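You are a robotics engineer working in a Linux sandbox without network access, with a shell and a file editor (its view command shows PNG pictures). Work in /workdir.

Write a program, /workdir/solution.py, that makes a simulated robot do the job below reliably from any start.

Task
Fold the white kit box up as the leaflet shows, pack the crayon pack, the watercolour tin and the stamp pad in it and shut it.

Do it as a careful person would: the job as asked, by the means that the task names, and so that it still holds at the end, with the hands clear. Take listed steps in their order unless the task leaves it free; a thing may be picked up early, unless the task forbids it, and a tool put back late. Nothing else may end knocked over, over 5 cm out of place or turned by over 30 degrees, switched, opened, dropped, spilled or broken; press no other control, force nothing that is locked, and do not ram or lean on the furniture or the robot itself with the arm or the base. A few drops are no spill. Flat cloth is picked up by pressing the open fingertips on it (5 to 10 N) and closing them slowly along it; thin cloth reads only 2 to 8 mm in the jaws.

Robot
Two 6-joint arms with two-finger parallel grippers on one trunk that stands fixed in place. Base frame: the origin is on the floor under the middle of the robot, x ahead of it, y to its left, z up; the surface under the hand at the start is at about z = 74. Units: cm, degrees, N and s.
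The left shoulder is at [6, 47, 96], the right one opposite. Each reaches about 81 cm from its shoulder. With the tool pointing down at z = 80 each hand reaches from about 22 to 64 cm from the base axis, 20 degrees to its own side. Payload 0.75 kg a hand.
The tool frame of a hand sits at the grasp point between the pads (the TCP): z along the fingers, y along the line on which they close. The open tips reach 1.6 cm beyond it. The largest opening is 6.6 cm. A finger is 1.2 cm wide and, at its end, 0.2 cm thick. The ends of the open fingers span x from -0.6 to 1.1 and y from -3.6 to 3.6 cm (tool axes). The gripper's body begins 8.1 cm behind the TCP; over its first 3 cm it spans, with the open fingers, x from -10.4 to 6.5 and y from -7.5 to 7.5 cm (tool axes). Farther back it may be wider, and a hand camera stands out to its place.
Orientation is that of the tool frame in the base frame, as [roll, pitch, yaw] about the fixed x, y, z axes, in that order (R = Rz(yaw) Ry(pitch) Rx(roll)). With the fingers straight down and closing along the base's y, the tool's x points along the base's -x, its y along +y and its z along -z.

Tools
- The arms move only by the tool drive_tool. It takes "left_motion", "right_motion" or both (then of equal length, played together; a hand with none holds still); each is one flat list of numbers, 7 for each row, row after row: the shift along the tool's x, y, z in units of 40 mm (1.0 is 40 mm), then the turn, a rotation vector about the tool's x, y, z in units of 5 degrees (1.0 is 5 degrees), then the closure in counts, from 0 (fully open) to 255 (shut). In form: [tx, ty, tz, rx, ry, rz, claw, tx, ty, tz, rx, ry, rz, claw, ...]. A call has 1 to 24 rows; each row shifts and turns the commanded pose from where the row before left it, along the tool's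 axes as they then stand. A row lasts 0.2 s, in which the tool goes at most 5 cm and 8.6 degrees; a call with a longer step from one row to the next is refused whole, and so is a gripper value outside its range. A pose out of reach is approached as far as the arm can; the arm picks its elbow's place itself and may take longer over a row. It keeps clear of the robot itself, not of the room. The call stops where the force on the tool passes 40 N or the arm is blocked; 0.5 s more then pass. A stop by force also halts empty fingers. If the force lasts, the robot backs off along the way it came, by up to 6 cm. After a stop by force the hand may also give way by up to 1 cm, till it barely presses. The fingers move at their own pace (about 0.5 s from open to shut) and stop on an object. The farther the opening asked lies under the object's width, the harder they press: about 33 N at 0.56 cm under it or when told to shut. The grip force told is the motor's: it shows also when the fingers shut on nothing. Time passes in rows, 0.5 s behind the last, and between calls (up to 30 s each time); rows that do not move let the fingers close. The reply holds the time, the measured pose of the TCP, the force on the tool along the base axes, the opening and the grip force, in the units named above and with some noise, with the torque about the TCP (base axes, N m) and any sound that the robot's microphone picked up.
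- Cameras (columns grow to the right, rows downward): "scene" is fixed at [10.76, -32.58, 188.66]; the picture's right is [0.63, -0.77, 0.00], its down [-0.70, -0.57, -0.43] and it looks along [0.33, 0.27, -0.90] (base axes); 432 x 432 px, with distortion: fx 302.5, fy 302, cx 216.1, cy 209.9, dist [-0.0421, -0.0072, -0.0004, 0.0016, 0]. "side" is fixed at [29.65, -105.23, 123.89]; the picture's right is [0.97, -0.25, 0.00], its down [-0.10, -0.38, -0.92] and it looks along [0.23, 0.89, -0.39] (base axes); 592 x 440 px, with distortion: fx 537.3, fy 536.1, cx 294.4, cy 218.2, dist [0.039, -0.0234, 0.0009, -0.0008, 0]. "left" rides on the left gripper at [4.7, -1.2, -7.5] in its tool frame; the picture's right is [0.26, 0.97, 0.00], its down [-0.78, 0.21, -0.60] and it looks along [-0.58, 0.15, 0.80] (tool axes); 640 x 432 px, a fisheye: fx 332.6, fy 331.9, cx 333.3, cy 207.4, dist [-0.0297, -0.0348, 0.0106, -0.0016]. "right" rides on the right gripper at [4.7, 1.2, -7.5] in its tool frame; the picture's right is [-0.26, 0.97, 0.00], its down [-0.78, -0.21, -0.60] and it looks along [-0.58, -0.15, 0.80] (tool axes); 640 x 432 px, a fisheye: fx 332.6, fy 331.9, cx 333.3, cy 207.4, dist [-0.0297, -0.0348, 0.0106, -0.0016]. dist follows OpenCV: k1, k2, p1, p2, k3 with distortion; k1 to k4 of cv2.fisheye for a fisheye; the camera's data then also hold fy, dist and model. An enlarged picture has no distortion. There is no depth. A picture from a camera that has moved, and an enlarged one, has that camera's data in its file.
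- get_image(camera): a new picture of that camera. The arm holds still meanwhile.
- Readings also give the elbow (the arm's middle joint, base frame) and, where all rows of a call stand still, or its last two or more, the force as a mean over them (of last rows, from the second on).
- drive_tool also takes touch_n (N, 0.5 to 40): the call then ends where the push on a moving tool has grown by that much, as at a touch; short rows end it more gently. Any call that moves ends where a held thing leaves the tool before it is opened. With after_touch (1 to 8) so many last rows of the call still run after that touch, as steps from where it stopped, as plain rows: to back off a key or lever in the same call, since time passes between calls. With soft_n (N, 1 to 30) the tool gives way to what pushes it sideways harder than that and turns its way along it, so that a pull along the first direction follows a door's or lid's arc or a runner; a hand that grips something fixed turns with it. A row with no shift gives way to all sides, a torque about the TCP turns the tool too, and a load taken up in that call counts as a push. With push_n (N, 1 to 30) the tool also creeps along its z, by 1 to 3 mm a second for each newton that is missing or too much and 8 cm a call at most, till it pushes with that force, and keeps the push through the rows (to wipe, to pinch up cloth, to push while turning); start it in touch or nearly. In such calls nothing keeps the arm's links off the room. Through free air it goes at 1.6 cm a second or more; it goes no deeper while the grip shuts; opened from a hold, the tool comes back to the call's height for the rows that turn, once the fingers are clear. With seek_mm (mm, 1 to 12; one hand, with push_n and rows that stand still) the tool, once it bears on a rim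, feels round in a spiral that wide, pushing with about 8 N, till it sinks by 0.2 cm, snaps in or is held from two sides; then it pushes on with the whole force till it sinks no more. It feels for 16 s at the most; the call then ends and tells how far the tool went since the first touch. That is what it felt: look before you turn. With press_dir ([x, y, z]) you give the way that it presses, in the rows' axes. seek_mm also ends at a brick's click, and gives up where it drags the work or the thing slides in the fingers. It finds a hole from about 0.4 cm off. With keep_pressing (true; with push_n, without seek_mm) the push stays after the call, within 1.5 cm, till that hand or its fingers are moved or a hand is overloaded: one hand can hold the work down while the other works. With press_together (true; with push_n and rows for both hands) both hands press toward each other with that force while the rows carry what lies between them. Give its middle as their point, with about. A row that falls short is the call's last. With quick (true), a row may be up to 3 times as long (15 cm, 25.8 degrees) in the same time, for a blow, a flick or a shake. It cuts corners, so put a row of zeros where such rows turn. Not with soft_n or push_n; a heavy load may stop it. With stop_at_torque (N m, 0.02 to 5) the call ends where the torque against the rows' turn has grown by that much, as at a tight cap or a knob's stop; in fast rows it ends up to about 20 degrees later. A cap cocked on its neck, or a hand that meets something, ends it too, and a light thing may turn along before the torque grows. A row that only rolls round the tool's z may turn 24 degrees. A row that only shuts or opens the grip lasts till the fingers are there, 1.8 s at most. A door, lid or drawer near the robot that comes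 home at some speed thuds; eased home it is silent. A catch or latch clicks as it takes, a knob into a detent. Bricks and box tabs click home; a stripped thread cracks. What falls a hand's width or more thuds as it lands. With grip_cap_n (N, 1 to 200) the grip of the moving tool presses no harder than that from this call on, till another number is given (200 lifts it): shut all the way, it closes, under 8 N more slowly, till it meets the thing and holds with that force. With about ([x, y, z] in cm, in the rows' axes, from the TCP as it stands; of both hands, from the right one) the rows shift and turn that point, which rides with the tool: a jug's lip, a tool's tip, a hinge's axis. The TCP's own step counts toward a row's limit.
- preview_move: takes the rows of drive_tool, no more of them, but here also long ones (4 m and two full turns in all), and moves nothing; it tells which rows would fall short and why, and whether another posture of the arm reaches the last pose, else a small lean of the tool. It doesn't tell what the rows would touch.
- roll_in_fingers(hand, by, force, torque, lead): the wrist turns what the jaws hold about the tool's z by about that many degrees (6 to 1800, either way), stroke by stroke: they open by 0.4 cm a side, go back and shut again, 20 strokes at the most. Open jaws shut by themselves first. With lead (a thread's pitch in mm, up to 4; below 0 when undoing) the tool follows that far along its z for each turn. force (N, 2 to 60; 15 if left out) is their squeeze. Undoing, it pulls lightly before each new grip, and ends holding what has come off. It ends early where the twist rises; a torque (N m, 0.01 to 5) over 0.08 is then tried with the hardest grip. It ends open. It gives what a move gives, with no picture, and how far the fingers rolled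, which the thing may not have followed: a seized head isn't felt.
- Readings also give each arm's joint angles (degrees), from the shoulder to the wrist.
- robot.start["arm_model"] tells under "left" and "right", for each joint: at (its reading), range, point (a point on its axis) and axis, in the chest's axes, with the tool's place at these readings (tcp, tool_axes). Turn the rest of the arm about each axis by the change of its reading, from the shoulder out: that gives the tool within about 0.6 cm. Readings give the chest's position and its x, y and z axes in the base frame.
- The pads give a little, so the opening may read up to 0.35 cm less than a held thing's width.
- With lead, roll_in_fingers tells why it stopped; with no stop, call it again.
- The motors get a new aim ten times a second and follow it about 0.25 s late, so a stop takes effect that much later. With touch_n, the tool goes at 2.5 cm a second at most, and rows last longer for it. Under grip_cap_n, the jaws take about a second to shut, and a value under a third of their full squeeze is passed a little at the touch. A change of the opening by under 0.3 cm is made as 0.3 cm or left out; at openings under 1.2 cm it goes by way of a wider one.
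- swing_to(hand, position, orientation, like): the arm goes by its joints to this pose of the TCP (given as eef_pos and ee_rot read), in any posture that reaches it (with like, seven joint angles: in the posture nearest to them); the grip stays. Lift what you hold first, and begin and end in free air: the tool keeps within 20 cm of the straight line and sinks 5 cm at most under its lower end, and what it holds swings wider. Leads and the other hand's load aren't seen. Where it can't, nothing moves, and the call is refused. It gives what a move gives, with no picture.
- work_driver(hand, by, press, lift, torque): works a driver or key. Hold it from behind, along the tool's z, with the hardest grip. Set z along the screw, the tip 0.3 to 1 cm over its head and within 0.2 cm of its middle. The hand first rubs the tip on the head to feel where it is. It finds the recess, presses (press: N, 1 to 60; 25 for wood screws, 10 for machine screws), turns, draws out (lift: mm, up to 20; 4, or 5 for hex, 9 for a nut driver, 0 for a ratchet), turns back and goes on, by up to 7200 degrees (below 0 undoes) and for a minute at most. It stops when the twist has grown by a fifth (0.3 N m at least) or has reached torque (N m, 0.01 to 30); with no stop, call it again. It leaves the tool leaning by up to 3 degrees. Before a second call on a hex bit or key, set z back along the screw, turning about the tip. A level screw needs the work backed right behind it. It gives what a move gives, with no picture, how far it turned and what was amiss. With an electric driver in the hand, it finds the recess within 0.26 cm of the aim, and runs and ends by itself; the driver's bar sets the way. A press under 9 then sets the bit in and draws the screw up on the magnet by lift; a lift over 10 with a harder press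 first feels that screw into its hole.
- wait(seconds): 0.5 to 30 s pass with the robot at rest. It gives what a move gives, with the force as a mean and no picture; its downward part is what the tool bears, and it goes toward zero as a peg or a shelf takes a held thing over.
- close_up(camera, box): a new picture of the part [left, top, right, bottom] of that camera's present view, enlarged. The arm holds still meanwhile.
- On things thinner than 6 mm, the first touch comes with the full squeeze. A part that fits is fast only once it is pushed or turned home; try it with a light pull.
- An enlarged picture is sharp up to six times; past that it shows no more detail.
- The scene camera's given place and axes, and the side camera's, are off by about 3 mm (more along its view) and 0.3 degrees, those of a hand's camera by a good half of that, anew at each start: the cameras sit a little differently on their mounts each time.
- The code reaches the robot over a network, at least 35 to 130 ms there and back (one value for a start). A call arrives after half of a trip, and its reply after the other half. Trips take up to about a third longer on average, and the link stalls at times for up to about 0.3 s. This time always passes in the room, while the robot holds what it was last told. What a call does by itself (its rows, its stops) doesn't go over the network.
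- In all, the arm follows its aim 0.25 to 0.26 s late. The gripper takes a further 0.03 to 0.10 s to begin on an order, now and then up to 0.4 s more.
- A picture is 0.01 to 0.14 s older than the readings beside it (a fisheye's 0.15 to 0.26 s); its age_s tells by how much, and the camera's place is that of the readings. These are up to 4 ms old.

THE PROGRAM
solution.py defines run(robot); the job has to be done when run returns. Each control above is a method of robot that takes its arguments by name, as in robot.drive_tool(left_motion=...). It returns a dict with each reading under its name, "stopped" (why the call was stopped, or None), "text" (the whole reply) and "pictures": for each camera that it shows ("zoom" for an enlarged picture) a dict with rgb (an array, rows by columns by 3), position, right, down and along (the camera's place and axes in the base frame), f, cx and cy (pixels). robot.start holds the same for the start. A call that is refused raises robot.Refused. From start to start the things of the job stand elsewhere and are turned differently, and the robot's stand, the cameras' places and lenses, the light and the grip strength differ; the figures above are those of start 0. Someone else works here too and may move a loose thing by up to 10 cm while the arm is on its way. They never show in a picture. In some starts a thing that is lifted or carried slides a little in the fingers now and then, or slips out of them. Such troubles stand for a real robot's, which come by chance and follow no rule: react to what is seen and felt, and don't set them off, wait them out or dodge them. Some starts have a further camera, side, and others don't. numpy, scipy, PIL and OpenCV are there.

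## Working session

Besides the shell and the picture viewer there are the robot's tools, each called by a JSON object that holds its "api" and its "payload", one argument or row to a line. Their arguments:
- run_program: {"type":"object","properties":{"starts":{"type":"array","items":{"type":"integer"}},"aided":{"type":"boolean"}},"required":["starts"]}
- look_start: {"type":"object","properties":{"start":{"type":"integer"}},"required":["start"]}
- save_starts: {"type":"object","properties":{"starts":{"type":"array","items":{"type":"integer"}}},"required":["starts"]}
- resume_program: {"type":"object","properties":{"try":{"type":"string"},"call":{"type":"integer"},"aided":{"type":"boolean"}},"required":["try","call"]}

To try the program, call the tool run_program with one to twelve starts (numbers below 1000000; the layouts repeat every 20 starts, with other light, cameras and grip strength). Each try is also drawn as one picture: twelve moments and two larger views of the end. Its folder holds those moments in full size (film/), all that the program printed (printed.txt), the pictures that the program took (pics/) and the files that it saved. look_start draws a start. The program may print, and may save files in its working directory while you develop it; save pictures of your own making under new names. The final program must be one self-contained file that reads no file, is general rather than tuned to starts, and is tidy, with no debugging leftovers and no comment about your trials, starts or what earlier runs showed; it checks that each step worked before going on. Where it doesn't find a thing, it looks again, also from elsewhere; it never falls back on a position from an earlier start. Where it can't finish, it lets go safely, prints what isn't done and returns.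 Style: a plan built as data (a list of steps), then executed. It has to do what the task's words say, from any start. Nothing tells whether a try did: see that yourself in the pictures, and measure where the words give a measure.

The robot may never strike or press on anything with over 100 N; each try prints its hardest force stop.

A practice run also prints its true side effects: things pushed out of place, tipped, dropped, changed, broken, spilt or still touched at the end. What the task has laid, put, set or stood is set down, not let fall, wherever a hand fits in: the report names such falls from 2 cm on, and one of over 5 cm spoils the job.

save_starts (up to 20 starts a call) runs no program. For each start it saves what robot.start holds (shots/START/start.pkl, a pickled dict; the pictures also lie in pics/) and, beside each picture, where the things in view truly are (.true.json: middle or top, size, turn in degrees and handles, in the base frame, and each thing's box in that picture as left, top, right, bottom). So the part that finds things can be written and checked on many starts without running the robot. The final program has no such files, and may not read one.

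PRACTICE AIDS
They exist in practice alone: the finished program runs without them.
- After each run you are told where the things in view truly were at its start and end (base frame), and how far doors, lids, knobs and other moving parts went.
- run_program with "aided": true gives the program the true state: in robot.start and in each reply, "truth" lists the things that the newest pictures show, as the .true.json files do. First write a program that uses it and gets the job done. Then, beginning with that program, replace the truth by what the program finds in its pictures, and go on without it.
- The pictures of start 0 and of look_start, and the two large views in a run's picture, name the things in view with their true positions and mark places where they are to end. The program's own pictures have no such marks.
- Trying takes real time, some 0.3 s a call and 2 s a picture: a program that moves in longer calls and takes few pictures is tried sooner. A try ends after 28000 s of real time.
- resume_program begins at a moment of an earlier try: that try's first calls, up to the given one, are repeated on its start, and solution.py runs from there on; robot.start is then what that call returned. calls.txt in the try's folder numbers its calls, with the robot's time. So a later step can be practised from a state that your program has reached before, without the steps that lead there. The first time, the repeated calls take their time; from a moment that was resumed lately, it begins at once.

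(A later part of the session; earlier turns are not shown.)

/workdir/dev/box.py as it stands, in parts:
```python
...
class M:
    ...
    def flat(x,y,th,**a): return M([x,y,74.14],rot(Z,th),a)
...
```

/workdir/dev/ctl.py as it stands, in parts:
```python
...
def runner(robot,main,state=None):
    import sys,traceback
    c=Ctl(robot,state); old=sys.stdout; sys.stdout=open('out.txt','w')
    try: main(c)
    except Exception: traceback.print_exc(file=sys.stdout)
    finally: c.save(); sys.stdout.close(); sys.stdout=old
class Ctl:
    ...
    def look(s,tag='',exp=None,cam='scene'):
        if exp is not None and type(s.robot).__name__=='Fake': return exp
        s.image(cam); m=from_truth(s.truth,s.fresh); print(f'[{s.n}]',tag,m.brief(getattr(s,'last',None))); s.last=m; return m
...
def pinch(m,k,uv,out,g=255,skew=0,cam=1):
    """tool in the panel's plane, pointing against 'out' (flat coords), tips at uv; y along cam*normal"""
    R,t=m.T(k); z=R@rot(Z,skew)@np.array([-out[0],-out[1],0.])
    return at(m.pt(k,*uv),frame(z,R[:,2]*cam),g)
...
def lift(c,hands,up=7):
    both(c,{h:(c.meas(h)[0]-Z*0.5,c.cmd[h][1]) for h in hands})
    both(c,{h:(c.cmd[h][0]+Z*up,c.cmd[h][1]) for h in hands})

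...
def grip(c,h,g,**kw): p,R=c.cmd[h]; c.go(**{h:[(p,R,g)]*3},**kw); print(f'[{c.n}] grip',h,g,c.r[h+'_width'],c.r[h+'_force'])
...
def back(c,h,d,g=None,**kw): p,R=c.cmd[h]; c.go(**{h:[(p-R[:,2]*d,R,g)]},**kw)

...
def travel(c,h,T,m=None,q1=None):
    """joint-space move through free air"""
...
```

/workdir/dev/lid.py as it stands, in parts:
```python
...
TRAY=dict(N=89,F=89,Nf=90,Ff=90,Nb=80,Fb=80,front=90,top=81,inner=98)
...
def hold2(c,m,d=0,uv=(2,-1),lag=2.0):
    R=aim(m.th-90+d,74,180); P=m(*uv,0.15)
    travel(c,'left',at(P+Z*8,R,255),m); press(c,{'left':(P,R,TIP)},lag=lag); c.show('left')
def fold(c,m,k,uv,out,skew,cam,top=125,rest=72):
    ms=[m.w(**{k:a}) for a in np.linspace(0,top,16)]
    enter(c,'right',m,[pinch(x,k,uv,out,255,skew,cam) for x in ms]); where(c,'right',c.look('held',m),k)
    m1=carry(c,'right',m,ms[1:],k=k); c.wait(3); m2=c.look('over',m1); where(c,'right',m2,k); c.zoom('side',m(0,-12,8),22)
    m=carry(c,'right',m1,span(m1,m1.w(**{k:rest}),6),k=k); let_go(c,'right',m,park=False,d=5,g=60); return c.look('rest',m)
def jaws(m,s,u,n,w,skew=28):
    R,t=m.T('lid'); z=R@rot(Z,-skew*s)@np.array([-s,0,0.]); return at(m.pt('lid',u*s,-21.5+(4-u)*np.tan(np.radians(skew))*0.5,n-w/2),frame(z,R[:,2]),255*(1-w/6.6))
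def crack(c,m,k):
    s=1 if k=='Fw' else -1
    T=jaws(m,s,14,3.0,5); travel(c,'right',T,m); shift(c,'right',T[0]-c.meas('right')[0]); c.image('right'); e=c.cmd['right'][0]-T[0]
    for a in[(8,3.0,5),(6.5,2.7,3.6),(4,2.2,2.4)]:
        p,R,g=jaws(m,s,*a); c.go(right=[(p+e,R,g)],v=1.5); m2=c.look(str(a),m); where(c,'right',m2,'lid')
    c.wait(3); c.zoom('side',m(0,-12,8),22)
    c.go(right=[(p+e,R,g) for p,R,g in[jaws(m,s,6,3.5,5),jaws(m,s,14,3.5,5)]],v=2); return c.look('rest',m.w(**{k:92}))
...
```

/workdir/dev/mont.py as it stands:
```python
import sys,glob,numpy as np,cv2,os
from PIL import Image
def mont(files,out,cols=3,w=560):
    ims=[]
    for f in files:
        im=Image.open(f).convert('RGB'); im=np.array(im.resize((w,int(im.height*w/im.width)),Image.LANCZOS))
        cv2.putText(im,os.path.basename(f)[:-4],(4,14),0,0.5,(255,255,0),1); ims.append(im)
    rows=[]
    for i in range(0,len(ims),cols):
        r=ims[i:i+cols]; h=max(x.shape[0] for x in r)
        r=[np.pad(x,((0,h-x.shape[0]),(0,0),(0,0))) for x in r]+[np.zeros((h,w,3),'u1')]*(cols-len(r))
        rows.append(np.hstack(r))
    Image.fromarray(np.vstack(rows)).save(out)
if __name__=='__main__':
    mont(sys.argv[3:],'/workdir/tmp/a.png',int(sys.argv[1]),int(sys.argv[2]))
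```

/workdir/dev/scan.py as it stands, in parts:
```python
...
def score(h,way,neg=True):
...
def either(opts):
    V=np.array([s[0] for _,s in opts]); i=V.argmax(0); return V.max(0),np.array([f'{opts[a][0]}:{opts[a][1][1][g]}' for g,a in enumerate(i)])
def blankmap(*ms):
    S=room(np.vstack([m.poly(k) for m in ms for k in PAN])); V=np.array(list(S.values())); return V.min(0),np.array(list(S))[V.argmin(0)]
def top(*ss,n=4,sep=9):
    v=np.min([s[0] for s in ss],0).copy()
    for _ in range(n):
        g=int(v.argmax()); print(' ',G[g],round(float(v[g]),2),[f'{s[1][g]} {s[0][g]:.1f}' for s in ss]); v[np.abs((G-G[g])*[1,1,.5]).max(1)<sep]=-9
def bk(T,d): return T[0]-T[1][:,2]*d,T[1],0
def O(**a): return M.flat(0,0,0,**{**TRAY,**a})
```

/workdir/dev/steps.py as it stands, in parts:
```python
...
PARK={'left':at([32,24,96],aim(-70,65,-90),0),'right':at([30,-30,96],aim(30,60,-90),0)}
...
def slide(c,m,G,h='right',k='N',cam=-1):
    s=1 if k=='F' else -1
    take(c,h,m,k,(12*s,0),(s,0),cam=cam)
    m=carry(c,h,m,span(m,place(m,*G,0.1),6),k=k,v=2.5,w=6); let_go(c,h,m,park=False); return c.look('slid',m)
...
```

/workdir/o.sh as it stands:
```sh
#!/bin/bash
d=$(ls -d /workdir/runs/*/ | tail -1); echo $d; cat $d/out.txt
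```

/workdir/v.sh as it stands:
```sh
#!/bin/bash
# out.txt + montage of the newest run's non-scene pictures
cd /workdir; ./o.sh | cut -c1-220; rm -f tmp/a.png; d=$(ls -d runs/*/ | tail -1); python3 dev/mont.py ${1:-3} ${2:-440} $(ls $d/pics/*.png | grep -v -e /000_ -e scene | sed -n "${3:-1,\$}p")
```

```bash
cd /workdir && cat dev/steps.py dev/lid.py
```

```text
from ctl import *
def tilt(G,s,psi,u=14.0): return G.moved(rot(G.d(0,1,0),-s*psi),G(-u*s,0))
def place(m,x,y,th,dz=0,**a): g=M.flat(x,y,th,**{**m.a,**a}); g.o[2]+=dz; return g
def between(a,b,f):
    R=Rot.from_rotvec(Rot.from_matrix(b.B@a.B.T).as_rotvec()*f).as_matrix()
    return M(a.o+(b.o-a.o)*f,R@a.B,{k:a.a.get(k,0)+(b.a.get(k,0)-a.a.get(k,0))*f for k in {*a.a,*b.a}})
def span(a,b,n): return [between(a,b,(i+1)/n) for i in range(n)]
PARK={'left':at([32,24,96],aim(-70,65,-90),0),'right':at([30,-30,96],aim(30,60,-90),0)}
def let_go(c,h,m=None,g=110,d=6,park=True):
    grip(c,h,g); back(c,h,d)
    if park: travel(c,h,PARK[h],m)
def take(c,h,m,k,uv,out,skew=0,cam=-1,g=60,d=6.0):
    p,R,_=pinch(m,k,uv,out,g,skew,cam)
    travel(c,h,(p-R[:,2]*d,R,g),m); shift(c,h,p-R[:,2]*d-c.meas(h)[0]); c.image(h)
    e=c.cmd[h][0]-(p-R[:,2]*d); c.go(**{h:[(p+e,R,g)]},v=2)
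    e=p-c.meas(h)[0]
    if np.abs(e).max()>0.3: shift(c,h,e)
    grip(c,h,255)
def prebend(c,m):
    G=place(m,41,-6,10,0.3,front=0,top=55,inner=55,back=0,lid=0,flap=0)
    m=carry(c,'left',m,span(m,G.w(top=35,inner=35),2)+[G],k='inner',v=2,w=6)
    c.wait(3); m=c.look('prebent',m); where(c,'left',m,'inner'); c.zoom('side',m(0,12,3),12)
    m=carry(c,'left',m,[place(m,41,-6,10,top=35,inner=35)],k='inner',v=2,w=6)
    let_go(c,'left',park=False); return c.look('rest',m.w(top=30,inner=30))
def wall(c,m,k,G,psi,skew,fold,end):
    s=1 if k=='F' else -1
    take(c,'left',m,'inner',(6*s,15.7),(0,1)); m=c.look('handle',m); where(c,'left',m,'inner')
    G=place(m,*G)
    m=carry(c,'left',m,[tilt(between(m,G,f),s,psi*f) for f in(0.25,0.5,0.75,1)],k='inner',v=2.5,w=6)
    m=c.look('tilted',m); where(c,'left',m,'inner'); c.zoom('scene',m(0,0),26)
    take(c,'right',m,k,(11*s,-1),(s,0),skew,g=0,d=6.5); m=c.look('both',m); where(c,'right',m,k)
    let_go(c,'left',m); m=c.look('right only',m)
    E=place(m,*fold,0.3)
    m=carry(c,'right',m,[tilt(between(G,E,f),s,psi*(1-f),9.4+4*(s>0)).w(**{k:90*f**0.8}) for f in np.linspace(0,1,9)[1:]],k=k,v=2.5,w=6)
    m=c.look('90',m); where(c,'right',m,k)
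    m=carry(c,'right',m,span(m,E.w(**{k:140}),4),k=k,v=2.5,w=6)
    c.wait(3); m=c.look('140',m); where(c,'right',m,k); c.zoom('side',m(0,0,3),15)
    m=carry(c,'right',m,span(m,E.w(**{k:90}),3)+span(E.w(**{k:90}),place(m,*end,0.2,**{k:84}),2),k=k,v=2.5,w=6)
    let_go(c,'right',m); m=c.look('rest',m); c.zoom('scene',m(0,0),26); return m
def near(c,m): return wall(c,m,'N',(41,-6,10),38,5,(39,-17,0),(40.5,-13,10))
def far(c,m): return wall(c,m,'F',(40.5,-13,10),68,-17,(34.5,-20,30),(36,-4,20))
def ear(m,k,g,cam,skew=0,d=0):
    s=1 if k[0]=='F' else -1; t=1 if k[1]=='f' else -1
    p,R,g=pinch(m,k,(12.3*s,11.6*t),(s,0),g,skew*s*t,cam); return p-R[:,2]*d,R,g
def carry2(c,ks,m0,ms,**kw):
    """both hands carry their panels through the states ms, in step"""
    H={h:((c.cmd[h][0]-m0.T(k)[1])@m0.T(k)[0],m0.T(k)[0].T@c.cmd[h][1]) for h,k in ks.items()}
    c.go(**{h:[(m.T(k)[1]+m.T(k)[0]@H[h][0],m.T(k)[0]@H[h][1]) for m in ms] for h,k in ks.items()},v=4.9,w=8.5,**kw); return ms[-1]
def ears(c,m,spec,G,end,top=140):
    ks={h:s[0] for h,s in spec.items()}; G=place(m,*G)
    for h,(k,cam,skew) in spec.items():
        q=branch(h,[ear(x,k,0,cam,skew) for x in [m]+span(m,G.w(**{k:top}),8)])
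        T=ear(m,k,60,cam,skew,6); travel(c,h,T,m,q); shift(c,h,T[0]-c.meas(h)[0]); c.image(h)
    both(c,{h:(c.cmd[h][0]+c.cmd[h][1][:,2]*6,c.cmd[h][1]) for h in spec},v=2)
    both(c,{h:(c.cmd[h][0]+ear(m,k,60,cam,skew)[0]-c.meas(h)[0],c.cmd[h][1]) for h,(k,cam,skew) in spec.items()})
    both(c,{h:(*c.cmd[h],255) for h in spec},n=3); m1=c.look('ears held',m)
    for h in ks: where(c,h,m1,ks[h])
    A=lambda a:{k:a for k in ks.values()}
    m=carry2(c,ks,m,span(m,G.w(**A(top)),24)); c.wait(3); m1=c.look('ears over',m); c.zoom('scene',m(0,0),22); c.zoom('side',m(0,0,3),15)
    for h in ks: where(c,h,m1,ks[h])
    m=carry2(c,ks,m,span(m,G.w(**A(84)),9)+span(G.w(**A(84)),place(m,*end,**A(84)),9))
    both(c,{h:(*c.cmd[h],150) for h in spec},n=3)
    both(c,{h:(c.cmd[h][0]-c.cmd[h][1][:,2]*6,c.cmd[h][1]) for h in spec})
    for h in ks: travel(c,h,PARK[h],m)
    m=c.look('rest',m); c.zoom('scene',m(0,0),22); return m
def ears1(c,m): return ears(c,m,{'left':('Ff',-1,10),'right':('Nb',1,0)},(35,1,26),(35.5,1.5,-16))
def ears2(c,m): return ears(c,m,{'left':('Nf',-1,-5),'right':('Fb',1,5)},(36.5,-7.4,-21),(38,-6,0))
def hold(c,m,uv=(0,-3)):
    R=aim(m.th+75,64,180); P=m(*uv,0.15)
    travel(c,'right',at(P+Z*9,R,255),m); press(c,{'right':(P,R,TIP)},lag=1.25); c.show('right')
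def straddle(m,e,w,v,z,u=0):
    zt=m.d(0,-np.cos(np.radians(e)),-np.sin(np.radians(e))); n=m.d(0,-np.sin(np.radians(e)),np.cos(np.radians(e)))
    return at(m(u,v,z)+n*w/2,frame(zt,-n),255*(1-w/6.6))
def front(c,m):
    hold(c,m); m=c.look('held',m)
    take(c,'left',m,'inner',(0,16),(0,1)); m1=c.look('handle',m); where(c,'left',m1,'inner')
    m=carry(c,'left',m,span(m,m.w(front=45,inner=45),4),k='inner',v=2,w=6); c.look('45',m)
    m=carry(c,'left',m,span(m,m.w(front=88,inner=15),4),k='inner',v=2,w=6); c.wait(2); m1=c.look('88',m); where(c,'left',m1,'inner'); c.zoom('side',m(0,8,4),10)
    let_go(c,'left',park=False,d=5); m=c.look('rest',m.w(front=52,inner=40)); c.zoom('side',m(0,8,4),10); return m
def roll0(c,m):
    T=straddle(m,40,6.6,17,3.2); travel(c,'left',T,m); shift(c,'left',T[0]-c.meas('left')[0]); e=c.cmd['left'][0]-T[0]
    for a in[(40,6.6,12,3.2),(40,6.6,9.3,3.2),(65,5,9.2,3.1),(90,3.4,9,2.6),(90,2,8.7,2)]:
        p,R,g=straddle(m,*a); c.go(left=[(p+e,R,g)],v=1.5,w=5); m1=c.look(str(a),m); where(c,'left',m1,'base'); c.zoom('side',m(0,8,4),10)
    lift(c,['right'],10); grip(c,'left',255); m=c.look('squeezed',m); c.zoom('side',m(0,8,4),10)
    let_go(c,'left',park=False,g=120); m=c.look('rest',m);  c.zoom('side',m(0,8,4),10); return m
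def slide(c,m,G,h='right',k='N',cam=-1):
    s=1 if k=='F' else -1
    take(c,h,m,k,(12*s,0),(s,0),cam=cam)
    m=carry(c,h,m,span(m,place(m,*G,0.1),6),k=k,v=2.5,w=6); let_go(c,h,m,park=False); return c.look('slid',m)
def ramp(*keys,n=6): return [tuple(np.array(a)+(np.array(b)-np.array(a))*(i+1)/n) for a,b in zip(keys,keys[1:]) for i in range(n)]
def upright(c,m,k='N',v=-3,skew=25,cam=-1,a=94):
    s=1 if k=='F' else -1
    take(c,'right',m,k,(11.6*s,v),(s,0),skew,cam); m1=c.look('wall held',m); where(c,'right',m1,k)
    carry(c,'right',m,[m.w(**{k:a})],k=k,v=1.5,w=5); m=c.look('upright',m.w(**{k:90})); where(c,'right',m,k); return m
def roll1(c,m,u=-2):
    T=straddle(m,40,6.6,17,3.0,u); travel(c,'left',T,m); shift(c,'left',T[0]-c.meas('left')[0]); e=c.cmd['left'][0]-T[0]
    for a in[(40,6.6,9.5,3.0),(40,6.6,7.9,3.0),(55,5.5,7.9,3.0),(70,4.6,7.9,2.8),(90,3.4,8.0,2.4),(90,2,8.1,1.8)]:
        p,R,g=straddle(m,*a,u)
        ok=c.go(left=[(p+e,R,g)],v=1.5,w=5); m1=c.look(str(a),m); where(c,'left',m1,'base'); c.zoom('side',m(0,8,4),10)
        if not ok and 'held thing' not in c.r['stopped']: return
    grip(c,'right',110); grip(c,'left',255); m=c.look('squeezed',m); c.zoom('side',m(0,8,4),10); c.image('right')
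    let_go(c,'left',park=False,g=120); m=c.look('rest',m);  c.zoom('side',m(0,8,4),10); return m
def finger(m,e,w,v,z,u=0):
    n=np.array([np.sin(np.radians(e)),-np.cos(np.radians(e))])*w; return straddle(m,e,w,v+n[0],z+n[1],u)
def roll(c,m,dv=0,dz=0,pics=True):
    T=finger(m,40,6.6,13.5+dv,7.8+dz); travel(c,'left',T,m); shift(c,'left',T[0]-c.meas('left')[0]); e=c.cmd['left'][0]-T[0]
    for E,w,v,z in[(40,6.6,6.05,7.5),(45,5.2,5.6,6.05),(52,4.3,5.7,4.85),(62,3.3,6,3.6),(75,2.1,6.55,2.5)]:
        p,R,g=finger(m,E,w,v+dv,z+dz)
        ok=c.go(left=[(p+e,R,g)],v=1.5,w=5); m1=c.look(str(E),m); t=m1.loc(c.tip('left')+c.meas('left')[1][:,1]*np.array([[-.5],[.5]])*c.r['left_width']); print('   B,A',np.round(t[:,1:],1).ravel(),c.r['left_force'])
        if pics: c.image('right')
        if not ok: return
    shift(c,'right',[0,-3,5]); grip(c,'left',255); m=c.look('squeezed',m); print(c.r['text'][-200:]); c.zoom('side',m(0,8,4),10)
    let_go(c,'left',park=False,g=120); m=c.look('rest',m);  c.zoom('side',m(0,8,4),10); return m
def roll(c,m,dv=0,dz=0,path=None):
    T=finger(m,55,6.6,14+dv,7.7+dz); travel(c,'left',T,m); shift(c,'left',T[0]-c.meas('left')[0]); e=c.cmd['left'][0]-T[0]
    for E,w,v,z in path:
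        p,R,g=finger(m,E,w,v+dv,z+dz)
        ok=c.go(left=[(p+e,R,g)],v=1.2,w=5); e=np.clip(c.cmd['left'][0]-c.meas('left')[0],-1,1)
        m1=c.look('',m); t=m1.loc(c.tip('left')+c.meas('left')[1][:,1]*np.array([[-.5],[.5]])*c.r['left_width']); print('   aim',v+dv,z+dz,'B,A',np.round(t[:,1:],1).ravel(),c.r['left_force'])
        if not ok: return
    shift(c,'right',[0,-3,5]); p,R,g=finger(m,82,0.8,7.4+dv,2+dz); c.go(left=[(p+e,R,g)],v=0.8,w=3); c.look('near',m)
    grip(c,'left',255); m=c.look('squeezed',m); c.zoom('side',m(0,8,4),10)
    let_go(c,'left',park=False,g=120); m=c.look('rest',m);  c.zoom('side',m(0,8,4),10); return m
PATH=[(55,6.6,7,7.7),(55,6.6,5,7.7),(58,6.6,4.5,6.9),(60,6.6,4.3,6.1),(64,6.6,4.7,4.6),(75,4.5,6,3)]
def fake(c): return type(c.robot).__name__=='Fake'
def ang(c,tag,exp=None,keys=('front','top','inner','N','F','Nf','Ff')):
    if fake(c): return exp or c.look()
    c.image('scene'); m=from_truth(c.truth,c.fresh); print(f'[{c.n}] {tag}',np.round(m.o,1),round(m.th,1),' '.join(f'{k}={m.a[k]}' for k in keys)); return m
def gaps(c,m,h,parts=(2,3,4,5)):
    p,R=c.cmd[h]; out=min((min(np.array(pts_to_hand(m.cloud(k),h,p,R,width(c.g[h])))[list(parts)]),k) for k in PAN)
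    if out[0]<1: print('  CLOSE box',h,out)
from steps import *
TRAY=dict(N=89,F=89,Nf=90,Ff=90,Nb=80,Fb=80,front=90,top=81,inner=98)
def rim(m,s,v=-0.5,lean=17,g=255,d=0):
    """pinch on a side wall from above, pointing toward -v by lean, big camera toward +v"""
    k='F' if s>0 else 'N'; p,R,g=pinch(m,k,(11.7*s,v),(s,0),g,lean*s,s)
    if -R[:,0]@m.d(0,1,0)<0: R2=R@rot(Z,180); p=p+R@TIP-R2@TIP; R=R2
    return p-R[:,2]*d,R,g
def tipped(m,psi,dz):
    t=m.w(back=psi).moved(rot(m.d(1,0,0),psi),m(0,-8.15)); t.o[2]+=dz; return t
def enter(c,h,m,way,d=6,g=0,cap=None):
    p,R,_=way[0]; T=(p-R[:,2]*d,R,g); travel(c,h,T,m,branch(h,[T]+way)); shift(c,h,T[0]-c.meas(h)[0]); c.image(h)
    shift(c,h,R[:,2]*d,v=2); e=p-c.meas(h)[0]
    if np.abs(e).max()>0.3: shift(c,h,e)
    grip(c,h,255,**({"grip_cap_n":cap} if cap else {}))
    if cap: c.wait(1)
def tip(c,m,A,B):
    A=place(m,*A); B=place(m,*B,0.2,back=42); up=span(m,place(m,A.o[0],A.o[1],A.th,0.3),3)+[tipped(A,p,1.2) for p in np.linspace(10,98,12)]
    down=[tipped(between(A,B,f),p,1).w(back=max(p,42)) for f,p in[(0,p) for p in np.linspace(90,20,8)]+[(f,20-20*f) for f in np.linspace(0,1,6)]]+[B]
    enter(c,'right',m,[rim(x,-1) for x in[m]+up+down],g=60); where(c,'right',c.look('held',m),'N')
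    m1=carry(c,'right',m,up,k='N'); c.wait(3); m2=c.look('tipped',m1); where(c,'right',m2,'N'); c.zoom('side',m1(0,-8,5),22)
    m=carry(c,'right',m1,down,k='N'); let_go(c,'right',m,park=False); m=c.look('rest',m); c.zoom('side',m(0,-8,5),22); return m
def hold2(c,m,d=0,uv=(2,-1),lag=2.0):
    R=aim(m.th-90+d,74,180); P=m(*uv,0.15)
    travel(c,'left',at(P+Z*8,R,255),m); press(c,{'left':(P,R,TIP)},lag=lag); c.show('left')
def fold(c,m,k,uv,out,skew,cam,top=125,rest=72):
    ms=[m.w(**{k:a}) for a in np.linspace(0,top,16)]
    enter(c,'right',m,[pinch(x,k,uv,out,255,skew,cam) for x in ms]); where(c,'right',c.look('held',m),k)
    m1=carry(c,'right',m,ms[1:],k=k); c.wait(3); m2=c.look('over',m1); where(c,'right',m2,k); c.zoom('side',m(0,-12,8),22)
    m=carry(c,'right',m1,span(m1,m1.w(**{k:rest}),6),k=k); let_go(c,'right',m,park=False,d=5,g=60); return c.look('rest',m)
def jaws(m,s,u,n,w,skew=28):
    R,t=m.T('lid'); z=R@rot(Z,-skew*s)@np.array([-s,0,0.]); return at(m.pt('lid',u*s,-21.5+(4-u)*np.tan(np.radians(skew))*0.5,n-w/2),frame(z,R[:,2]),255*(1-w/6.6))
def crack(c,m,k):
    s=1 if k=='Fw' else -1
    T=jaws(m,s,14,3.0,5); travel(c,'right',T,m); shift(c,'right',T[0]-c.meas('right')[0]); c.image('right'); e=c.cmd['right'][0]-T[0]
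    for a in[(8,3.0,5),(6.5,2.7,3.6),(4,2.2,2.4)]:
        p,R,g=jaws(m,s,*a); c.go(right=[(p+e,R,g)],v=1.5); m2=c.look(str(a),m); where(c,'right',m2,'lid')
    c.wait(3); c.zoom('side',m(0,-12,8),22)
    c.go(right=[(p+e,R,g) for p,R,g in[jaws(m,s,6,3.5,5),jaws(m,s,14,3.5,5)]],v=2); return c.look('rest',m.w(**{k:92}))
def over(m,s,psi,l0=45,l1=15,bias=0.6):
    """left pinch on a side wall while the tray is tipped back by psi"""
    t=tipped(m,psi,0); lean=l0+(l1-l0)*psi/95; P=t(9.4*s,4.3,3.3); P=P-unit(P-m(9.4*s,-8.15))*bias*min(1,psi/30)
    R=aim(m.th-90,90-lean,0); return at(P,R,255,np.array([0.3,0,0.3]))
def sandwich(m,g=255,u=-2,lean=15,z=2.2):
    R=rot(m.d(0,1,0),-lean)@frame(-m.B[:,2],m.d(0,1,0)); return at(m(u,7.82,z),R,g)
def tip2(c,m,A,B,cap=16):
    A=place(m,*A); B=place(m,*B,0.2,back=42); up=span(m,place(m,A.o[0],A.o[1],A.th,0.2),3)+[tipped(A,p,-0.3) for p in np.linspace(8,96,12)]
    down=[tipped(between(A,B,f),p,0.3).w(back=max(p,42)) for f,p in[(0,p) for p in np.linspace(90,20,8)]+[(f,20-20*f) for f in np.linspace(0,1,6)]]+[B]
    enter(c,'right',m,[sandwich(x) for x in[m]+up+down],g=60,cap=cap); where(c,'right',ang(c,'held',m),'base')
    m1=carry(c,'right',m,up[:8],k='base'); m2=c.look('half',m1); where(c,'right',m2,'base')
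    m1=carry(c,'right',m1,up[8:],k='base'); c.wait(3); m2=c.look('tipped',m1); where(c,'right',m2,'base'); c.zoom('side',m1(0,-8,5),22)
    m=carry(c,'right',m1,down,k='base'); grip(c,'right',80,grip_cap_n=200); back(c,'right',6); m=ang(c,'rest',m,('top','inner','back','lid')); c.zoom('side',m(0,-8,5),22); return m
```

{"api": "resume_program", "payload": {
  "try": "runs/059_start4",
  "call": 258,
  "aided": true
}}

```text
start 4: the program ran to its end; ended at 482 s after 42 calls; force stops 0; side effects: kit box is still touched; kit box flap is still touched; picture: runs/063_start4/film.png
truly, at the start (base frame, cm): white kit box middle [39.1, -1.5, 74.1], turned -159.0 degrees; crayon pack middle [36.7, 34.2, 75.4], turned -100.0 degrees; white kit box inside top [39.1, -1.6, 74.3], turned -159.0 degrees; watercolour tin middle [45.7, 32.1, 75.4], turned -105.0 degrees; stamp pad middle [54.6, 29.9, 75.5], turned -99.0 degrees; white kit box right front ear middle [24.0, 4.3, 74.1], turned to -0.0 degrees (shut 90.0, open 0.0); white kit box right side middle [27.8, -5.8, 74.1], turned to 0.0 degrees (shut 90.0, open 0.0); white kit box front wall middle [35.2, 8.6, 74.1], turned to -0.0 degrees (shut 90.0, open 0.0); white kit box wall top middle [34.2, 11.4, 74.1], turned to -0.0 degrees (shut 90.0, open 0.0); white kit box inner wall middle [33.1, 14.2, 74.1], turned to -0.0 degrees (shut 90.0, open 0.0); white kit box right back ear middle [31.6, -15.8, 74.1], turned to 0.0 degrees (shut 90.0, open 0.0); white kit box back wall middle [42.9, -11.6, 74.1], turned to -0.0 degrees (shut 90.0, open 0.0); white kit box left front ear middle [46.5, 12.9, 74.1], turned to -0.0 degrees (shut 90.0, open 0.0); white kit box left side middle [50.3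, 2.8, 74.1], turned to 0.0 degrees (shut 90.0, open 0.0); goods board middle [45.7, 32.1, 74.3], turned -103.0 degrees; white kit box left back ear middle [54.2, -7.2, 74.1], turned to 0.0 degrees (shut 90.0, open 0.0)
truly, at the end (base frame, cm): white kit box middle [35.0, -7.1, 74.1], turned -122.0 degrees; crayon pack middle [36.7, 34.2, 75.4], turned -100.0 degrees; white kit box inside top [35.1, -7.2, 74.3], turned -122.0 degrees; watercolour tin middle [45.7, 32.1, 75.4], turned -105.0 degrees; stamp pad middle [54.6, 29.9, 75.5], turned -99.0 degrees; white kit box lid flap middle [53.0, -18.5, 88.5], turned to 111.4 degrees (shut 90.0, open 0.0); white kit box left side middle [40.0, 0.9, 76.8], turned to 88.4 degrees (shut 90.0, open 0.0); white kit box inner wall middle [28.7, -3.1, 77.1], turned to 107.2 degrees (shut 90.0, open 0.0); white kit box right lid wing middle [44.6, -26.2, 82.4], turned to 1.1 degrees (shut 90.0, open 0.0); white kit box front wall middle [28.1, -2.7, 76.8], turned to 89.8 degrees (shut 90.0, open 0.0); white kit box wall top middle [28.4, -2.9, 79.6], turned to 71.6 degrees (shut 90.0, open 0.0); white kit box lid middle [50.3, -16.8, 82.1], turned to 19.6 degrees (shut 90.0, open 0.0); white kit box left back ear middle [45.5, -5.9, 76.9], turned to 81.5 degrees (shut 90.0, open 0.0); white kit box back wall middle [43.9, -12.7, 75.4], turned to 27.1 degrees (shut 90.0, open 0.0); white kit box right side middle [29.9, -15.1, 76.8], turned to 88.6 degrees (shut 90.0, open 0.0); white kit box right back ear middle [38.4, -17.0, 76.9], turned to 82.7 degrees (shut 90.0, open 0.0)
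truly, parts that move: white kit box right front ear turns from 90 (shut) to 0 (open) degrees: -0 at the start, -0 to 90 on the way, 89.6 at the end; white kit box right side turns from 90 (shut) to 0 (open) degrees: 0 at the start, 0 to 88.9 on the way, 88.6 at the end; white kit box front wall turns from 90 (shut) to 0 (open) degrees: -0 at the start, -0 to 90.5 on the way, 89.8 at the end; white kit box wall top turns from 90 (shut) to 0 (open) degrees: -0 at the start, -0 to 80.8 on the way, 71.6 at the end; white kit box inner wall turns from 90 (shut) to 0 (open) degrees: -0 at the start, -0 to 107.4 on the way, 107.2 at the end; white kit box right back ear turns from 90 (shut) to 0 (open) degrees: 0 at the start, 0 to 88.5 on the way, 82.7 at the end; white kit box back wall turns from 90 (shut) to 0 (open) degrees: -0 at the start, -1.3 to 76 on the way, 27.1 at the end; white kit box left front ear turns from 90 (shut) to 0 (open) degrees: -0 at the start, -0 to -0 on the way, -0 at the end
```

```bash
cd /workdir && ./v.sh 3 440
```

```text
/workdir/runs/063_start4/
[259]  o [38.6  2.4 74.2] th 30.5 up [ 0. -0.] Nf=90 N=89 front=90 top=81 inner=98 Nb=82 Ff=90 F=89 Fb=78 Nw=1
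[268] grip right 255 0.86 [-3.6, -11.2, 2.7]
[270] held [38.9  2.7 74.3] 33.8 front=89.6 top=80.7 inner=99.7 N=88.8 F=88.8 Nf=89.6 Ff=89.6
   right tip on base [-1.7  7.8  2.1] z [ 0.27  0.01 -0.96] y [0.06 1.   0.02] F [-4.7, -8.8, 2.6] err [-0.1  0.2  0.7]
[272] half o [38.5 -7.1 78.9] th 26 up [ 1. 27.] front=90 top=78 inner=102 back=18 lid=9
   right tip on base [-1.   7.7  2.8] z [ 0.31  0.18 -0.93] y [0.08 0.97 0.22] F [4.5, 6.0, -0.1] err [-0.3  0.2 -0.2]
[275] tipped o [ 40.1 -14.6  82.1] th 29 up [ 0. 76.] top=73 inner=107 Nb=88 back=76 Fb=88 lid=8
   right tip on base [-0.3  8.4  3.5] z [ 0.42  0.34 -0.84] y [-0.03  0.93  0.36] F [0.7, -1.1, 11.3] err [0.2 0.2 1.7]
[279] grip right 80 4.56 [-0.5, -2.2, 1.8]
[281] rest [34.4 -6.6 74.2] 54.6 top=71.6 inner=107.2 back=27.4 lid=7.1
[287]  l tip [36.78 -5.78 74.48] err [ 0.43 -0.28  1.98] F [-6.4, 12.5, 15.4] w 0.0 q [  63   56   60  -10   49 -147]
[288] L o [34.6 -6.9 74.2] th 55 up [-0.  0.] top=72 Nb=83 back=27 Fb=82
  CLOSE room 289 right (np.float64(-2.4), 'leaflet')
  CLOSE room 290 right (np.float64(-2.7), 'leaflet')
  CLOSE room 292 right (np.float64(-4.3), 'leaflet')
  CLOSE room 293 right (np.float64(-4.4), 'leaflet')
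  CLOSE room 294 right (np.float64(-4.4), 'leaflet')
[294] grip right 255 0.19 [0.1, -2.0, 2.9]
[295] held o [34.7 -7.  74.1] th 55 up [-0.  0.] flap=2
   right tip on flap [ -4.9 -31.    0.2] z [0.62 0.78 0.04] y [-0.01 -0.04  1.  ] F [0.1, -2.0, 2.9] err [-0.1  0.   0.5]
  CLOSE room 296 right (np.float64(-3.7), 'leaflet')
[299] over o [35.  -7.1 74.1] th 58 up [0. 0.] flap=111 lid=20
   right tip on flap [ -6.4 -28.6  -0.3] z [0.56 0.83 0.  ] y [ 0.06 -0.04  1.  ] F [1.8, -5.2, 6.2] err [ 0.4 -0.5  1.3]
Traceback (most recent call last):
  File "/workdir/dev/ctl.py", line 15, in runner
    try: main(c)
         ~~~~^^^
  File "solution.py", line 9, in main
    m=fold(c,m,'flap',(-5,-31.3),(0,-1),-38,1,122)
  File "/workdir/dev/lid.py", line 29, in fold
    m=carry(c,'right',m1,span(m1,m1.w(**{k:rest}),6),k=k); let_go(c,'right',m,park=False,d=5,g=60); return c.look('rest',m)
  File "/workdir/dev/ctl.py", line 210, in carry
    c.go(**{h:[(m.T(k)[1]+m.T(k)[0]@pl,m.T(k)[0]@Rl) for m in ms]},**kw); return ms[-1]
    ~~~~^^^^^^^^^^^^^^^^^^^^^^^^^^^^^^^^^^^^^^^^^^^^^^^^^^^^^^^^^^^^^^^^
  File "/workdir/dev/ctl.py", line 72, in go
    if q1 is None or (q1<LO).any() or (q1>HI).any() or np.abs(q1-q).max()>45: raise RuntimeError(f'path {h} {np.round(p1,1)} {np.round(q)} -> {q1}')
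                                                                              ^^^^^^^^^^^^^^^^^^^^^^^^^^^^^^^^^^^^^^^^^^^^^^^^^^^^^^^^^^^^^^^^^^^^^^
RuntimeError: path right [ 51.2 -25.6  88.7] [  26.   16.  118.  131.   -2. -170.] -> [ 25.75090822  15.59917314 117.59233348 -37.57208585   1.69136865  -1.2199544 ]
```

View /workdir/tmp/a.png

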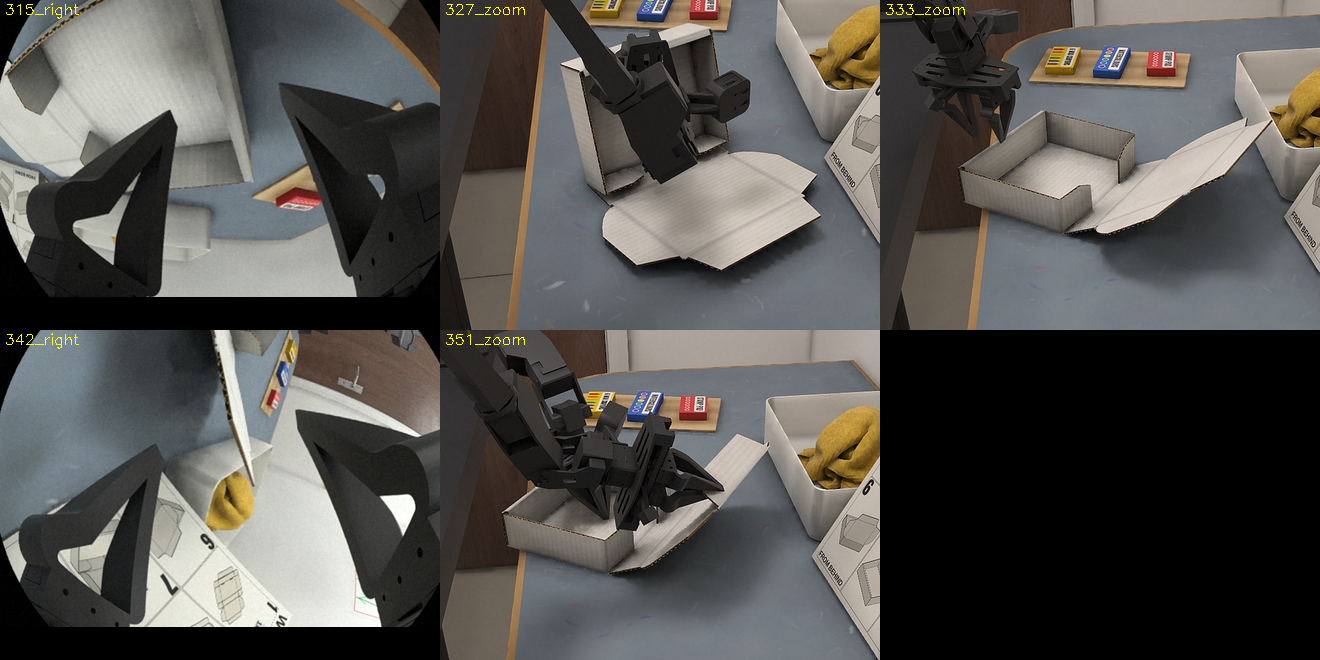

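```bash
cd /workdir
cat dev/scan.py; cat tmp/t10.py; cat dev/dry.py; cat v.sh; nproc
```

```text
"""vectorised feasibility maps: a way given for the box at the origin, tried over a grid of box poses"""
import sys; sys.path.insert(0,'/workdir/dev')
from steps import *
from lid import TRAY
def Rz(a): c,s=np.cos(a),np.sin(a); o=np.zeros_like(a); return np.stack([np.stack([c,-s,o],-1),np.stack([s,c,o],-1),np.stack([o,o,o+1],-1)],-2)
def Ry(a): c,s=np.cos(a),np.sin(a); o=np.zeros_like(a); return np.stack([np.stack([c,o,s],-1),np.stack([o,o+1,o],-1),np.stack([-s,o,c],-1)],-2)
def vik(h,p,R):
    s=1 if h=='right' else -1; w=p-R[...,2]*L3-SH[h]; hd=np.arctan2(w[...,1],w[...,0]); r=np.hypot(w[...,0],w[...,1]); d=np.linalg.norm(w,axis=-1)
    b=np.arccos(np.clip((d*d-L1*L1-L2*L2)/(2*L1*L2),-1,1)); a=np.arctan2(r,w[...,2])-np.arctan2(L2*np.sin(b),L1+L2*np.cos(b))
    Mx=np.swapaxes(Rz(hd)@Ry(a+b),-1,-2)@R
    q=np.degrees(np.stack([s*hd,a,b,s*np.arctan2(Mx[...,1,2],Mx[...,0,2]),np.arccos(np.clip(Mx[...,2,2],-1,1)),s*np.arctan2(Mx[...,2,1],-Mx[...,2,0])],-1))
    q[...,1]-=OFF; q[...,2]+=OFF; return q,d
GX,GY,GT=np.arange(30,49,2.),np.arange(-16,11,2.),np.arange(*eval(os.environ.get("TH","-60,61,10.")))
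G=np.stack(np.meshgrid(GX,GY,GT,indexing='ij'),-1).reshape(-1,3); GB=Rz(np.radians(G[:,2])); GO=np.c_[G[:,:2],np.zeros(len(G))]
OBST={'platform':([-40,-70,81.5],[18,70,83.3],2),'tub':([64,-18,70],[90,20,85],2.5),'leaflet':([63,-60,70],[90,-17,98],2.5),'goods':([26,21,70],[66,42,76.5],2)}
def room(P):
    W=np.einsum('gij,nj->gni',GB,P)+GO[:,None]; return {k:np.maximum(np.array(lo)-W,W-np.array(hi)).max(-1).min(1)/f for k,(lo,hi,f) in OBST.items()}
def hpts(h,g): P=np.vstack(hand_parts(width(g or 0),h)); return np.vstack([P[[0,3,14,17,18,21,32,35]],P[36:],box_pts([-2.4,2.4],[-2.2,2.2],[-16])])
def score(h,way,neg=True):
    p=np.array([w[0] for w in way]); R=np.array([w[1] for w in way])
    q,d=vik(h,np.einsum('gij,nj->gni',GB,p)+GO[:,None],GB[:,None]@R[None]); best=None
    S0=room(np.vstack([hpts(h,w[2])@w[1].T+w[0] for w in way[::max(1,len(way)//4)]+way[-1:]])); S0['reach']=(60.3-d.max(1))/4
    for b in(0,1)[:1+neg]:
        x=q.copy()
        if b: x[...,3]+=180; x[...,5]+=180; x[...,4]*=-1; x=(x+180)%360-180
        x=np.degrees(np.unwrap(np.radians(x),axis=1)); mg=np.minimum(x-LO,HI-x).min(1)
        S={**S0,**{f'q{j}':mg[:,j]/15 for j in(1,2,3,4,5)},'sing':np.abs(x[...,4]).min(1)/20}; V=np.array(list(S.values())); v=np.minimum(V.min(0),3)-0.25*b; k=np.array([('-' if b else '')+n for n in S])[V.argmin(0)]
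        best=(v,k) if best is None else (np.maximum(v,best[0]),np.where(v>best[0],k,best[1]))
    return best
def either(opts):
    V=np.array([s[0] for _,s in opts]); i=V.argmax(0); return V.max(0),np.array([f'{opts[a][0]}:{opts[a][1][1][g]}' for g,a in enumerate(i)])
def blankmap(*ms):
    S=room(np.vstack([m.poly(k) for m in ms for k in PAN])); V=np.array(list(S.values())); return V.min(0),np.array(list(S))[V.argmin(0)]
def top(*ss,n=4,sep=9):
    v=np.min([s[0] for s in ss],0).copy()
    for _ in range(n):
        g=int(v.argmax()); print(' ',G[g],round(float(v[g]),2),[f'{s[1][g]} {s[0][g]:.1f}' for s in ss]); v[np.abs((G-G[g])*[1,1,.5]).max(1)<sep]=-9
def bk(T,d): return T[0]-T[1][:,2]*d,T[1],0
def O(**a): return M.flat(0,0,0,**{**TRAY,**a})
import sys; sys.path.insert(0,'/workdir/dev')
from scan import *
from lid import *
m=O()
top(blankmap(m),score('right',[sandwich(tipped(m,p,0)) for p in np.linspace(0,96,10)]))
"""offline dry run of solution.py: python3 dev/dry.py START | RUNDIR CALL"""
import sys,os,pickle,json,importlib.util
sys.path.insert(0,'/workdir/dev'); from ctl import *
class Fake:
    class Refused(Exception): pass
    def __init__(s):
        if len(sys.argv)>2:
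            d=pickle.load(open(sys.argv[1]+'/log.pkl','rb')); e=[x for x in d['log'] if x['n']<=int(sys.argv[2])][-1]
            s.start=dict([x for x in d['log'] if x['n']<=int(sys.argv[2]) and 'left_eef_pos' in x['r']][-1]['r']); s.start['pictures']=d['cams']; s.cmd=dict(e['cmd']); s.start['truth']=[t for t in e['truth'].values() if t['name'].replace('white kit box ','') in e.get('fresh',e['truth'])]
        else:
            s.start=pickle.load(open(f'/workdir/shots/{sys.argv[1]}/start.pkl','rb'))
            s.start['truth']=json.load(open(f'/workdir/shots/{sys.argv[1]}/pics/000_scene.true.json'))['things']
            s.cmd={h:(np.array(s.start[h+'_eef_pos']),rpy(s.start[h+'_ee_rot'])) for h in('left','right')}
        s.r={k:v for k,v in s.start.items() if k!='truth'}; s.r['text']=''; s.r['stopped']=None
    def drive_tool(s,**k):
        r=dict(s.r)
        for h in('left','right'):
            if h+'_motion' not in k: continue
            p,R=s.cmd[h]; q=np.array(r[h+'_joint angles'])[[0,1,3,4,5,6]]
            for row in np.reshape(k[h+'_motion'],(-1,7)):
                assert np.linalg.norm(row[:3])<=1.25 and np.linalg.norm(row[3:6])<=1.72,row
                p=p+R@row[:3]*4; R=R@Rot.from_rotvec(row[3:6]*5,degrees=True).as_matrix(); q=ik(h,p,R,q); g=row[6]
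            s.cmd[h]=(p,R); low=hand_pts(h,p,R,width(g))[:,2].min(); up=max(0,74.2-low)
            r[h+'_eef_pos']=list(p+Z*up); r[h+'_ee_rot']=list(Rot.from_matrix(R).as_euler('xyz',degrees=True)); r[h+'_force']=[0,0,10*(up>0)]
            r[h+'_joint angles']=list(np.insert(q,2,0)); r[h+'_width']=width(g)
        s.r=r; return r
    def close_up(s,**k): return {'pictures':{'zoom':None}}
    def get_image(s,camera): return {'pictures':{camera:None}}
    def wait(s,**k): return s.r
f=Fake(); spec=importlib.util.spec_from_file_location('sol','/workdir/solution.py'); m=importlib.util.module_from_spec(spec); spec.loader.exec_module(m)
os.chdir('/workdir/tmp'); m.run(f)
t=open('out.txt').read()
print(t if os.environ.get('V') else '\n'.join(l[:200] for l in t.split('\n') if re.search('CLOSE|Error|solution.py',l)) or 'dry ok')
#!/bin/bash
# out.txt + montage of the newest run's non-scene pictures
cd /workdir; ./o.sh | cut -c1-220; rm -f tmp/a.png; d=$(ls -d runs/*/ | tail -1); python3 dev/mont.py ${1:-3} ${2:-440} $(ls $d/pics/*.png | grep -v -e /000_ -e scene | sed -n "${3:-1,\$}p")
2
```

```bash
cd /workdir && cat > tmp/t11.py <<'E'
import sys; sys.path.insert(0,'/workdir/dev')
from scan import *
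from lid import *
m=O(back=27,lid=10,flap=62)
def holdL(m): return either([(d,score('left',[at(m(2,-1,z),aim(-90+d,74,180),255) for z in(0,8)])) for d in(-40,-20,0,20,40)])
for k,s in(('Nw',-1),('Fw',1)):
    opts=[]
    for sk in(20,28,35):
      for cam in(1,-1):
        w=[pinch(m.w(**{k:a}),k,(11.5*s,-22),(s,0),255,-sk*s,cam) for a in np.linspace(0,120,9)]
        opts.append((f'{sk},{cam}',score('right',[bk(w[0],6)]+w)))
    cr=either([(sk,score('right',[jaws(m,s,u,3,5,sk) for u in(14,9,4)])) for sk in(10,20,28,36)])
    print(k); top(blankmap(m),holdL(m),either(opts),cr,n=5)
E
python3 tmp/t11.py
```

```text
Nw
  [34. -4. 50.] 1.19 ['tub 1.4', '0:q1 1.3', '35,1:sing 1.2', '36:q1 2.1']
  [30.  6. 50.] 0.66 ['platform 1.0', '-40:sing 1.4', '35,1:reach 0.7', '36:q1 2.1']
  [ 32. -10.  30.] 0.55 ['platform 1.0', '-20:q1 0.5', '35,1:sing 0.6', '36:platform 1.3']
  [40.  0. 30.] 0.2 ['tub 0.2', '-20:q1 1.1', '35,1:sing 0.2', '36:q2 2.2']
  [ 30. -14.  60.] 0.16 ['platform 1.0', '-20:q1 0.2', '35,1:sing 1.7', '36:q1 2.1']
Fw
  [ 46.   6. -40.] 0.97 ['platform 1.3', '40:q1 1.0', '35,1:leaflet 1.2', '36:q1 1.8']
  [ 30.  -8. -40.] 0.55 ['platform 0.5', '40:q1 0.7', '35,1:platform 2.4', '36:platform 0.8']
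  [ 30.  -8. -20.] 0.55 ['platform 0.5', '20:q1 0.7', '35,1:q4 1.7', '36:q4 1.9']
  [ 30.   2. -40.] 0.55 ['platform 0.5', '40:q1 1.8', '35,1:platform 2.4', '36:platform 0.8']
  [ 30.   2. -20.] 0.55 ['platform 0.5', '20:q1 1.8', '35,1:q1 1.7', '36:q1 1.9']
```

```bash
cd /workdir && cat > solution.py <<'E'
import sys; sys.path.insert(0,'/workdir/dev')
from lid import *
def run(robot): runner(robot,main,('/workdir/runs/063_start4',299))
def main(c):
    m=M.flat(35,-7.1,58,**TRAY).w(back=27,lid=12,flap=62)
    grip(c,'right',120); back(c,'right',5); lift(c,['left'],8); travel(c,'left',PARK['left'],m)
    m=c.look('',m)
    m=slide(c,m,(33.5,-4,49)); travel(c,'right',at([38,-30,98],aim(45,55),0),m)
    hold2(c,m); m=c.look('L',m)
    m=fold(c,m,'Nw',(-11.5,-22),(-1,0),35,1,120)
    m=crack(c,m,'Nw')
E
python3 dev/dry.py runs/063_start4 299
```

```text
  CLOSE wrist flip right [ 46.  19. 135.  50. -53. -95.] [ 53.  19. 108.   0.  52. -95.]
```

{"api": "resume_program", "payload": {
  "try": "runs/063_start4",
  "call": 299,
  "aided": true
}}

```text
start 4: the program ran to its end; ended at 566 s after 54 calls; force stops 0; side effects: kit box is still touched; picture: runs/064_start4/film.png
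truly, at the start (base frame, cm): white kit box middle [39.1, -1.5, 74.1], turned -159.0 degrees; crayon pack middle [36.7, 34.2, 75.4], turned -100.0 degrees; white kit box inside top [39.1, -1.6, 74.3], turned -159.0 degrees; watercolour tin middle [45.7, 32.1, 75.4], turned -105.0 degrees; stamp pad middle [54.6, 29.9, 75.5], turned -99.0 degrees; white kit box right front ear middle [24.0, 4.3, 74.1], turned to -0.0 degrees (shut 90.0, open 0.0); white kit box right side middle [27.8, -5.8, 74.1], turned to 0.0 degrees (shut 90.0, open 0.0); white kit box front wall middle [35.2, 8.6, 74.1], turned to -0.0 degrees (shut 90.0, open 0.0); white kit box wall top middle [34.2, 11.4, 74.1], turned to -0.0 degrees (shut 90.0, open 0.0); white kit box inner wall middle [33.1, 14.2, 74.1], turned to -0.0 degrees (shut 90.0, open 0.0); white kit box right back ear middle [31.6, -15.8, 74.1], turned to 0.0 degrees (shut 90.0, open 0.0); white kit box back wall middle [42.9, -11.6, 74.1], turned to -0.0 degrees (shut 90.0, open 0.0); white kit box left front ear middle [46.5, 12.9, 74.1], turned to -0.0 degrees (shut 90.0, open 0.0); white kit box left side middle [50.3, 2.8, 74.1], turned to 0.0 degrees (shut 90.0, open 0.0); goods board middle [45.7, 32.1, 74.3], turned -103.0 degrees; white kit box left back ear middle [54.2, -7.2, 74.1], turned to 0.0 degrees (shut 90.0, open 0.0)
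truly, at the end (base frame, cm): white kit box middle [33.5, -4.5, 74.1], turned -123.0 degrees; crayon pack middle [36.7, 34.2, 75.4], turned -100.0 degrees; white kit box inside top [33.6, -4.6, 74.3], turned -123.0 degrees; watercolour tin middle [45.7, 32.1, 75.4], turned -105.0 degrees; stamp pad middle [54.6, 29.9, 75.5], turned -99.0 degrees; white kit box right lid wing middle [44.7, -23.3, 81.0], turned to 69.2 degrees (shut 90.0, open 0.0); white kit box left side middle [38.7, 3.4, 76.8], turned to 88.4 degrees (shut 90.0, open 0.0); white kit box inner wall middle [27.2, -0.5, 77.1], turned to 107.3 degrees (shut 90.0, open 0.0); white kit box front wall middle [26.6, -0.1, 76.8], turned to 89.8 degrees (shut 90.0, open 0.0); white kit box wall top middle [26.9, -0.3, 79.6], turned to 71.6 degrees (shut 90.0, open 0.0); white kit box left back ear middle [44.2, -3.6, 76.9], turned to 78.2 degrees (shut 90.0, open 0.0); white kit box back wall middle [42.5, -10.4, 75.0], turned to 19.2 degrees (shut 90.0, open 0.0); white kit box right side middle [28.3, -12.5, 76.8], turned to 88.8 degrees (shut 90.0, open 0.0); white kit box right back ear middle [36.8, -14.5, 76.9], turned to 82.7 degrees (shut 90.0, open 0.0); white kit box lid middle [50.4, -15.5, 79.1], turned to 5.6 degrees (shut 90.0, open 0.0); white kit box lid flap middle [56.3, -19.3, 84.5], turned to 62.6 degrees (shut 90.0, open 0.0)
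truly, parts that move: white kit box right front ear turns from 90 (shut) to 0 (open) degrees: -0 at the start, -0 to 89.6 on the way, 89.6 at the end; white kit box right side turns from 90 (shut) to 0 (open) degrees: 0 at the start, 0 to 88.9 on the way, 88.8 at the end; white kit box front wall turns from 90 (shut) to 0 (open) degrees: -0 at the start, -0 to 90.5 on the way, 89.8 at the end; white kit box wall top turns from 90 (shut) to 0 (open) degrees: -0 at the start, -0 to 80.8 on the way, 71.6 at the end; white kit box inner wall turns from 90 (shut) to 0 (open) degrees: -0 at the start, -0 to 107.6 on the way, 107.3 at the end; white kit box right back ear turns from 90 (shut) to 0 (open) degrees: 0 at the start, 0 to 88.3 on the way, 82.7 at the end; white kit box back wall turns from 90 (shut) to 0 (open) degrees: -0 at the start, -1.3 to 73.7 on the way, 19.2 at the end; white kit box left front ear turns from 90 (shut) to 0 (open) degrees: -0 at the start, -0 to -0 on the way, -0 at the end
```

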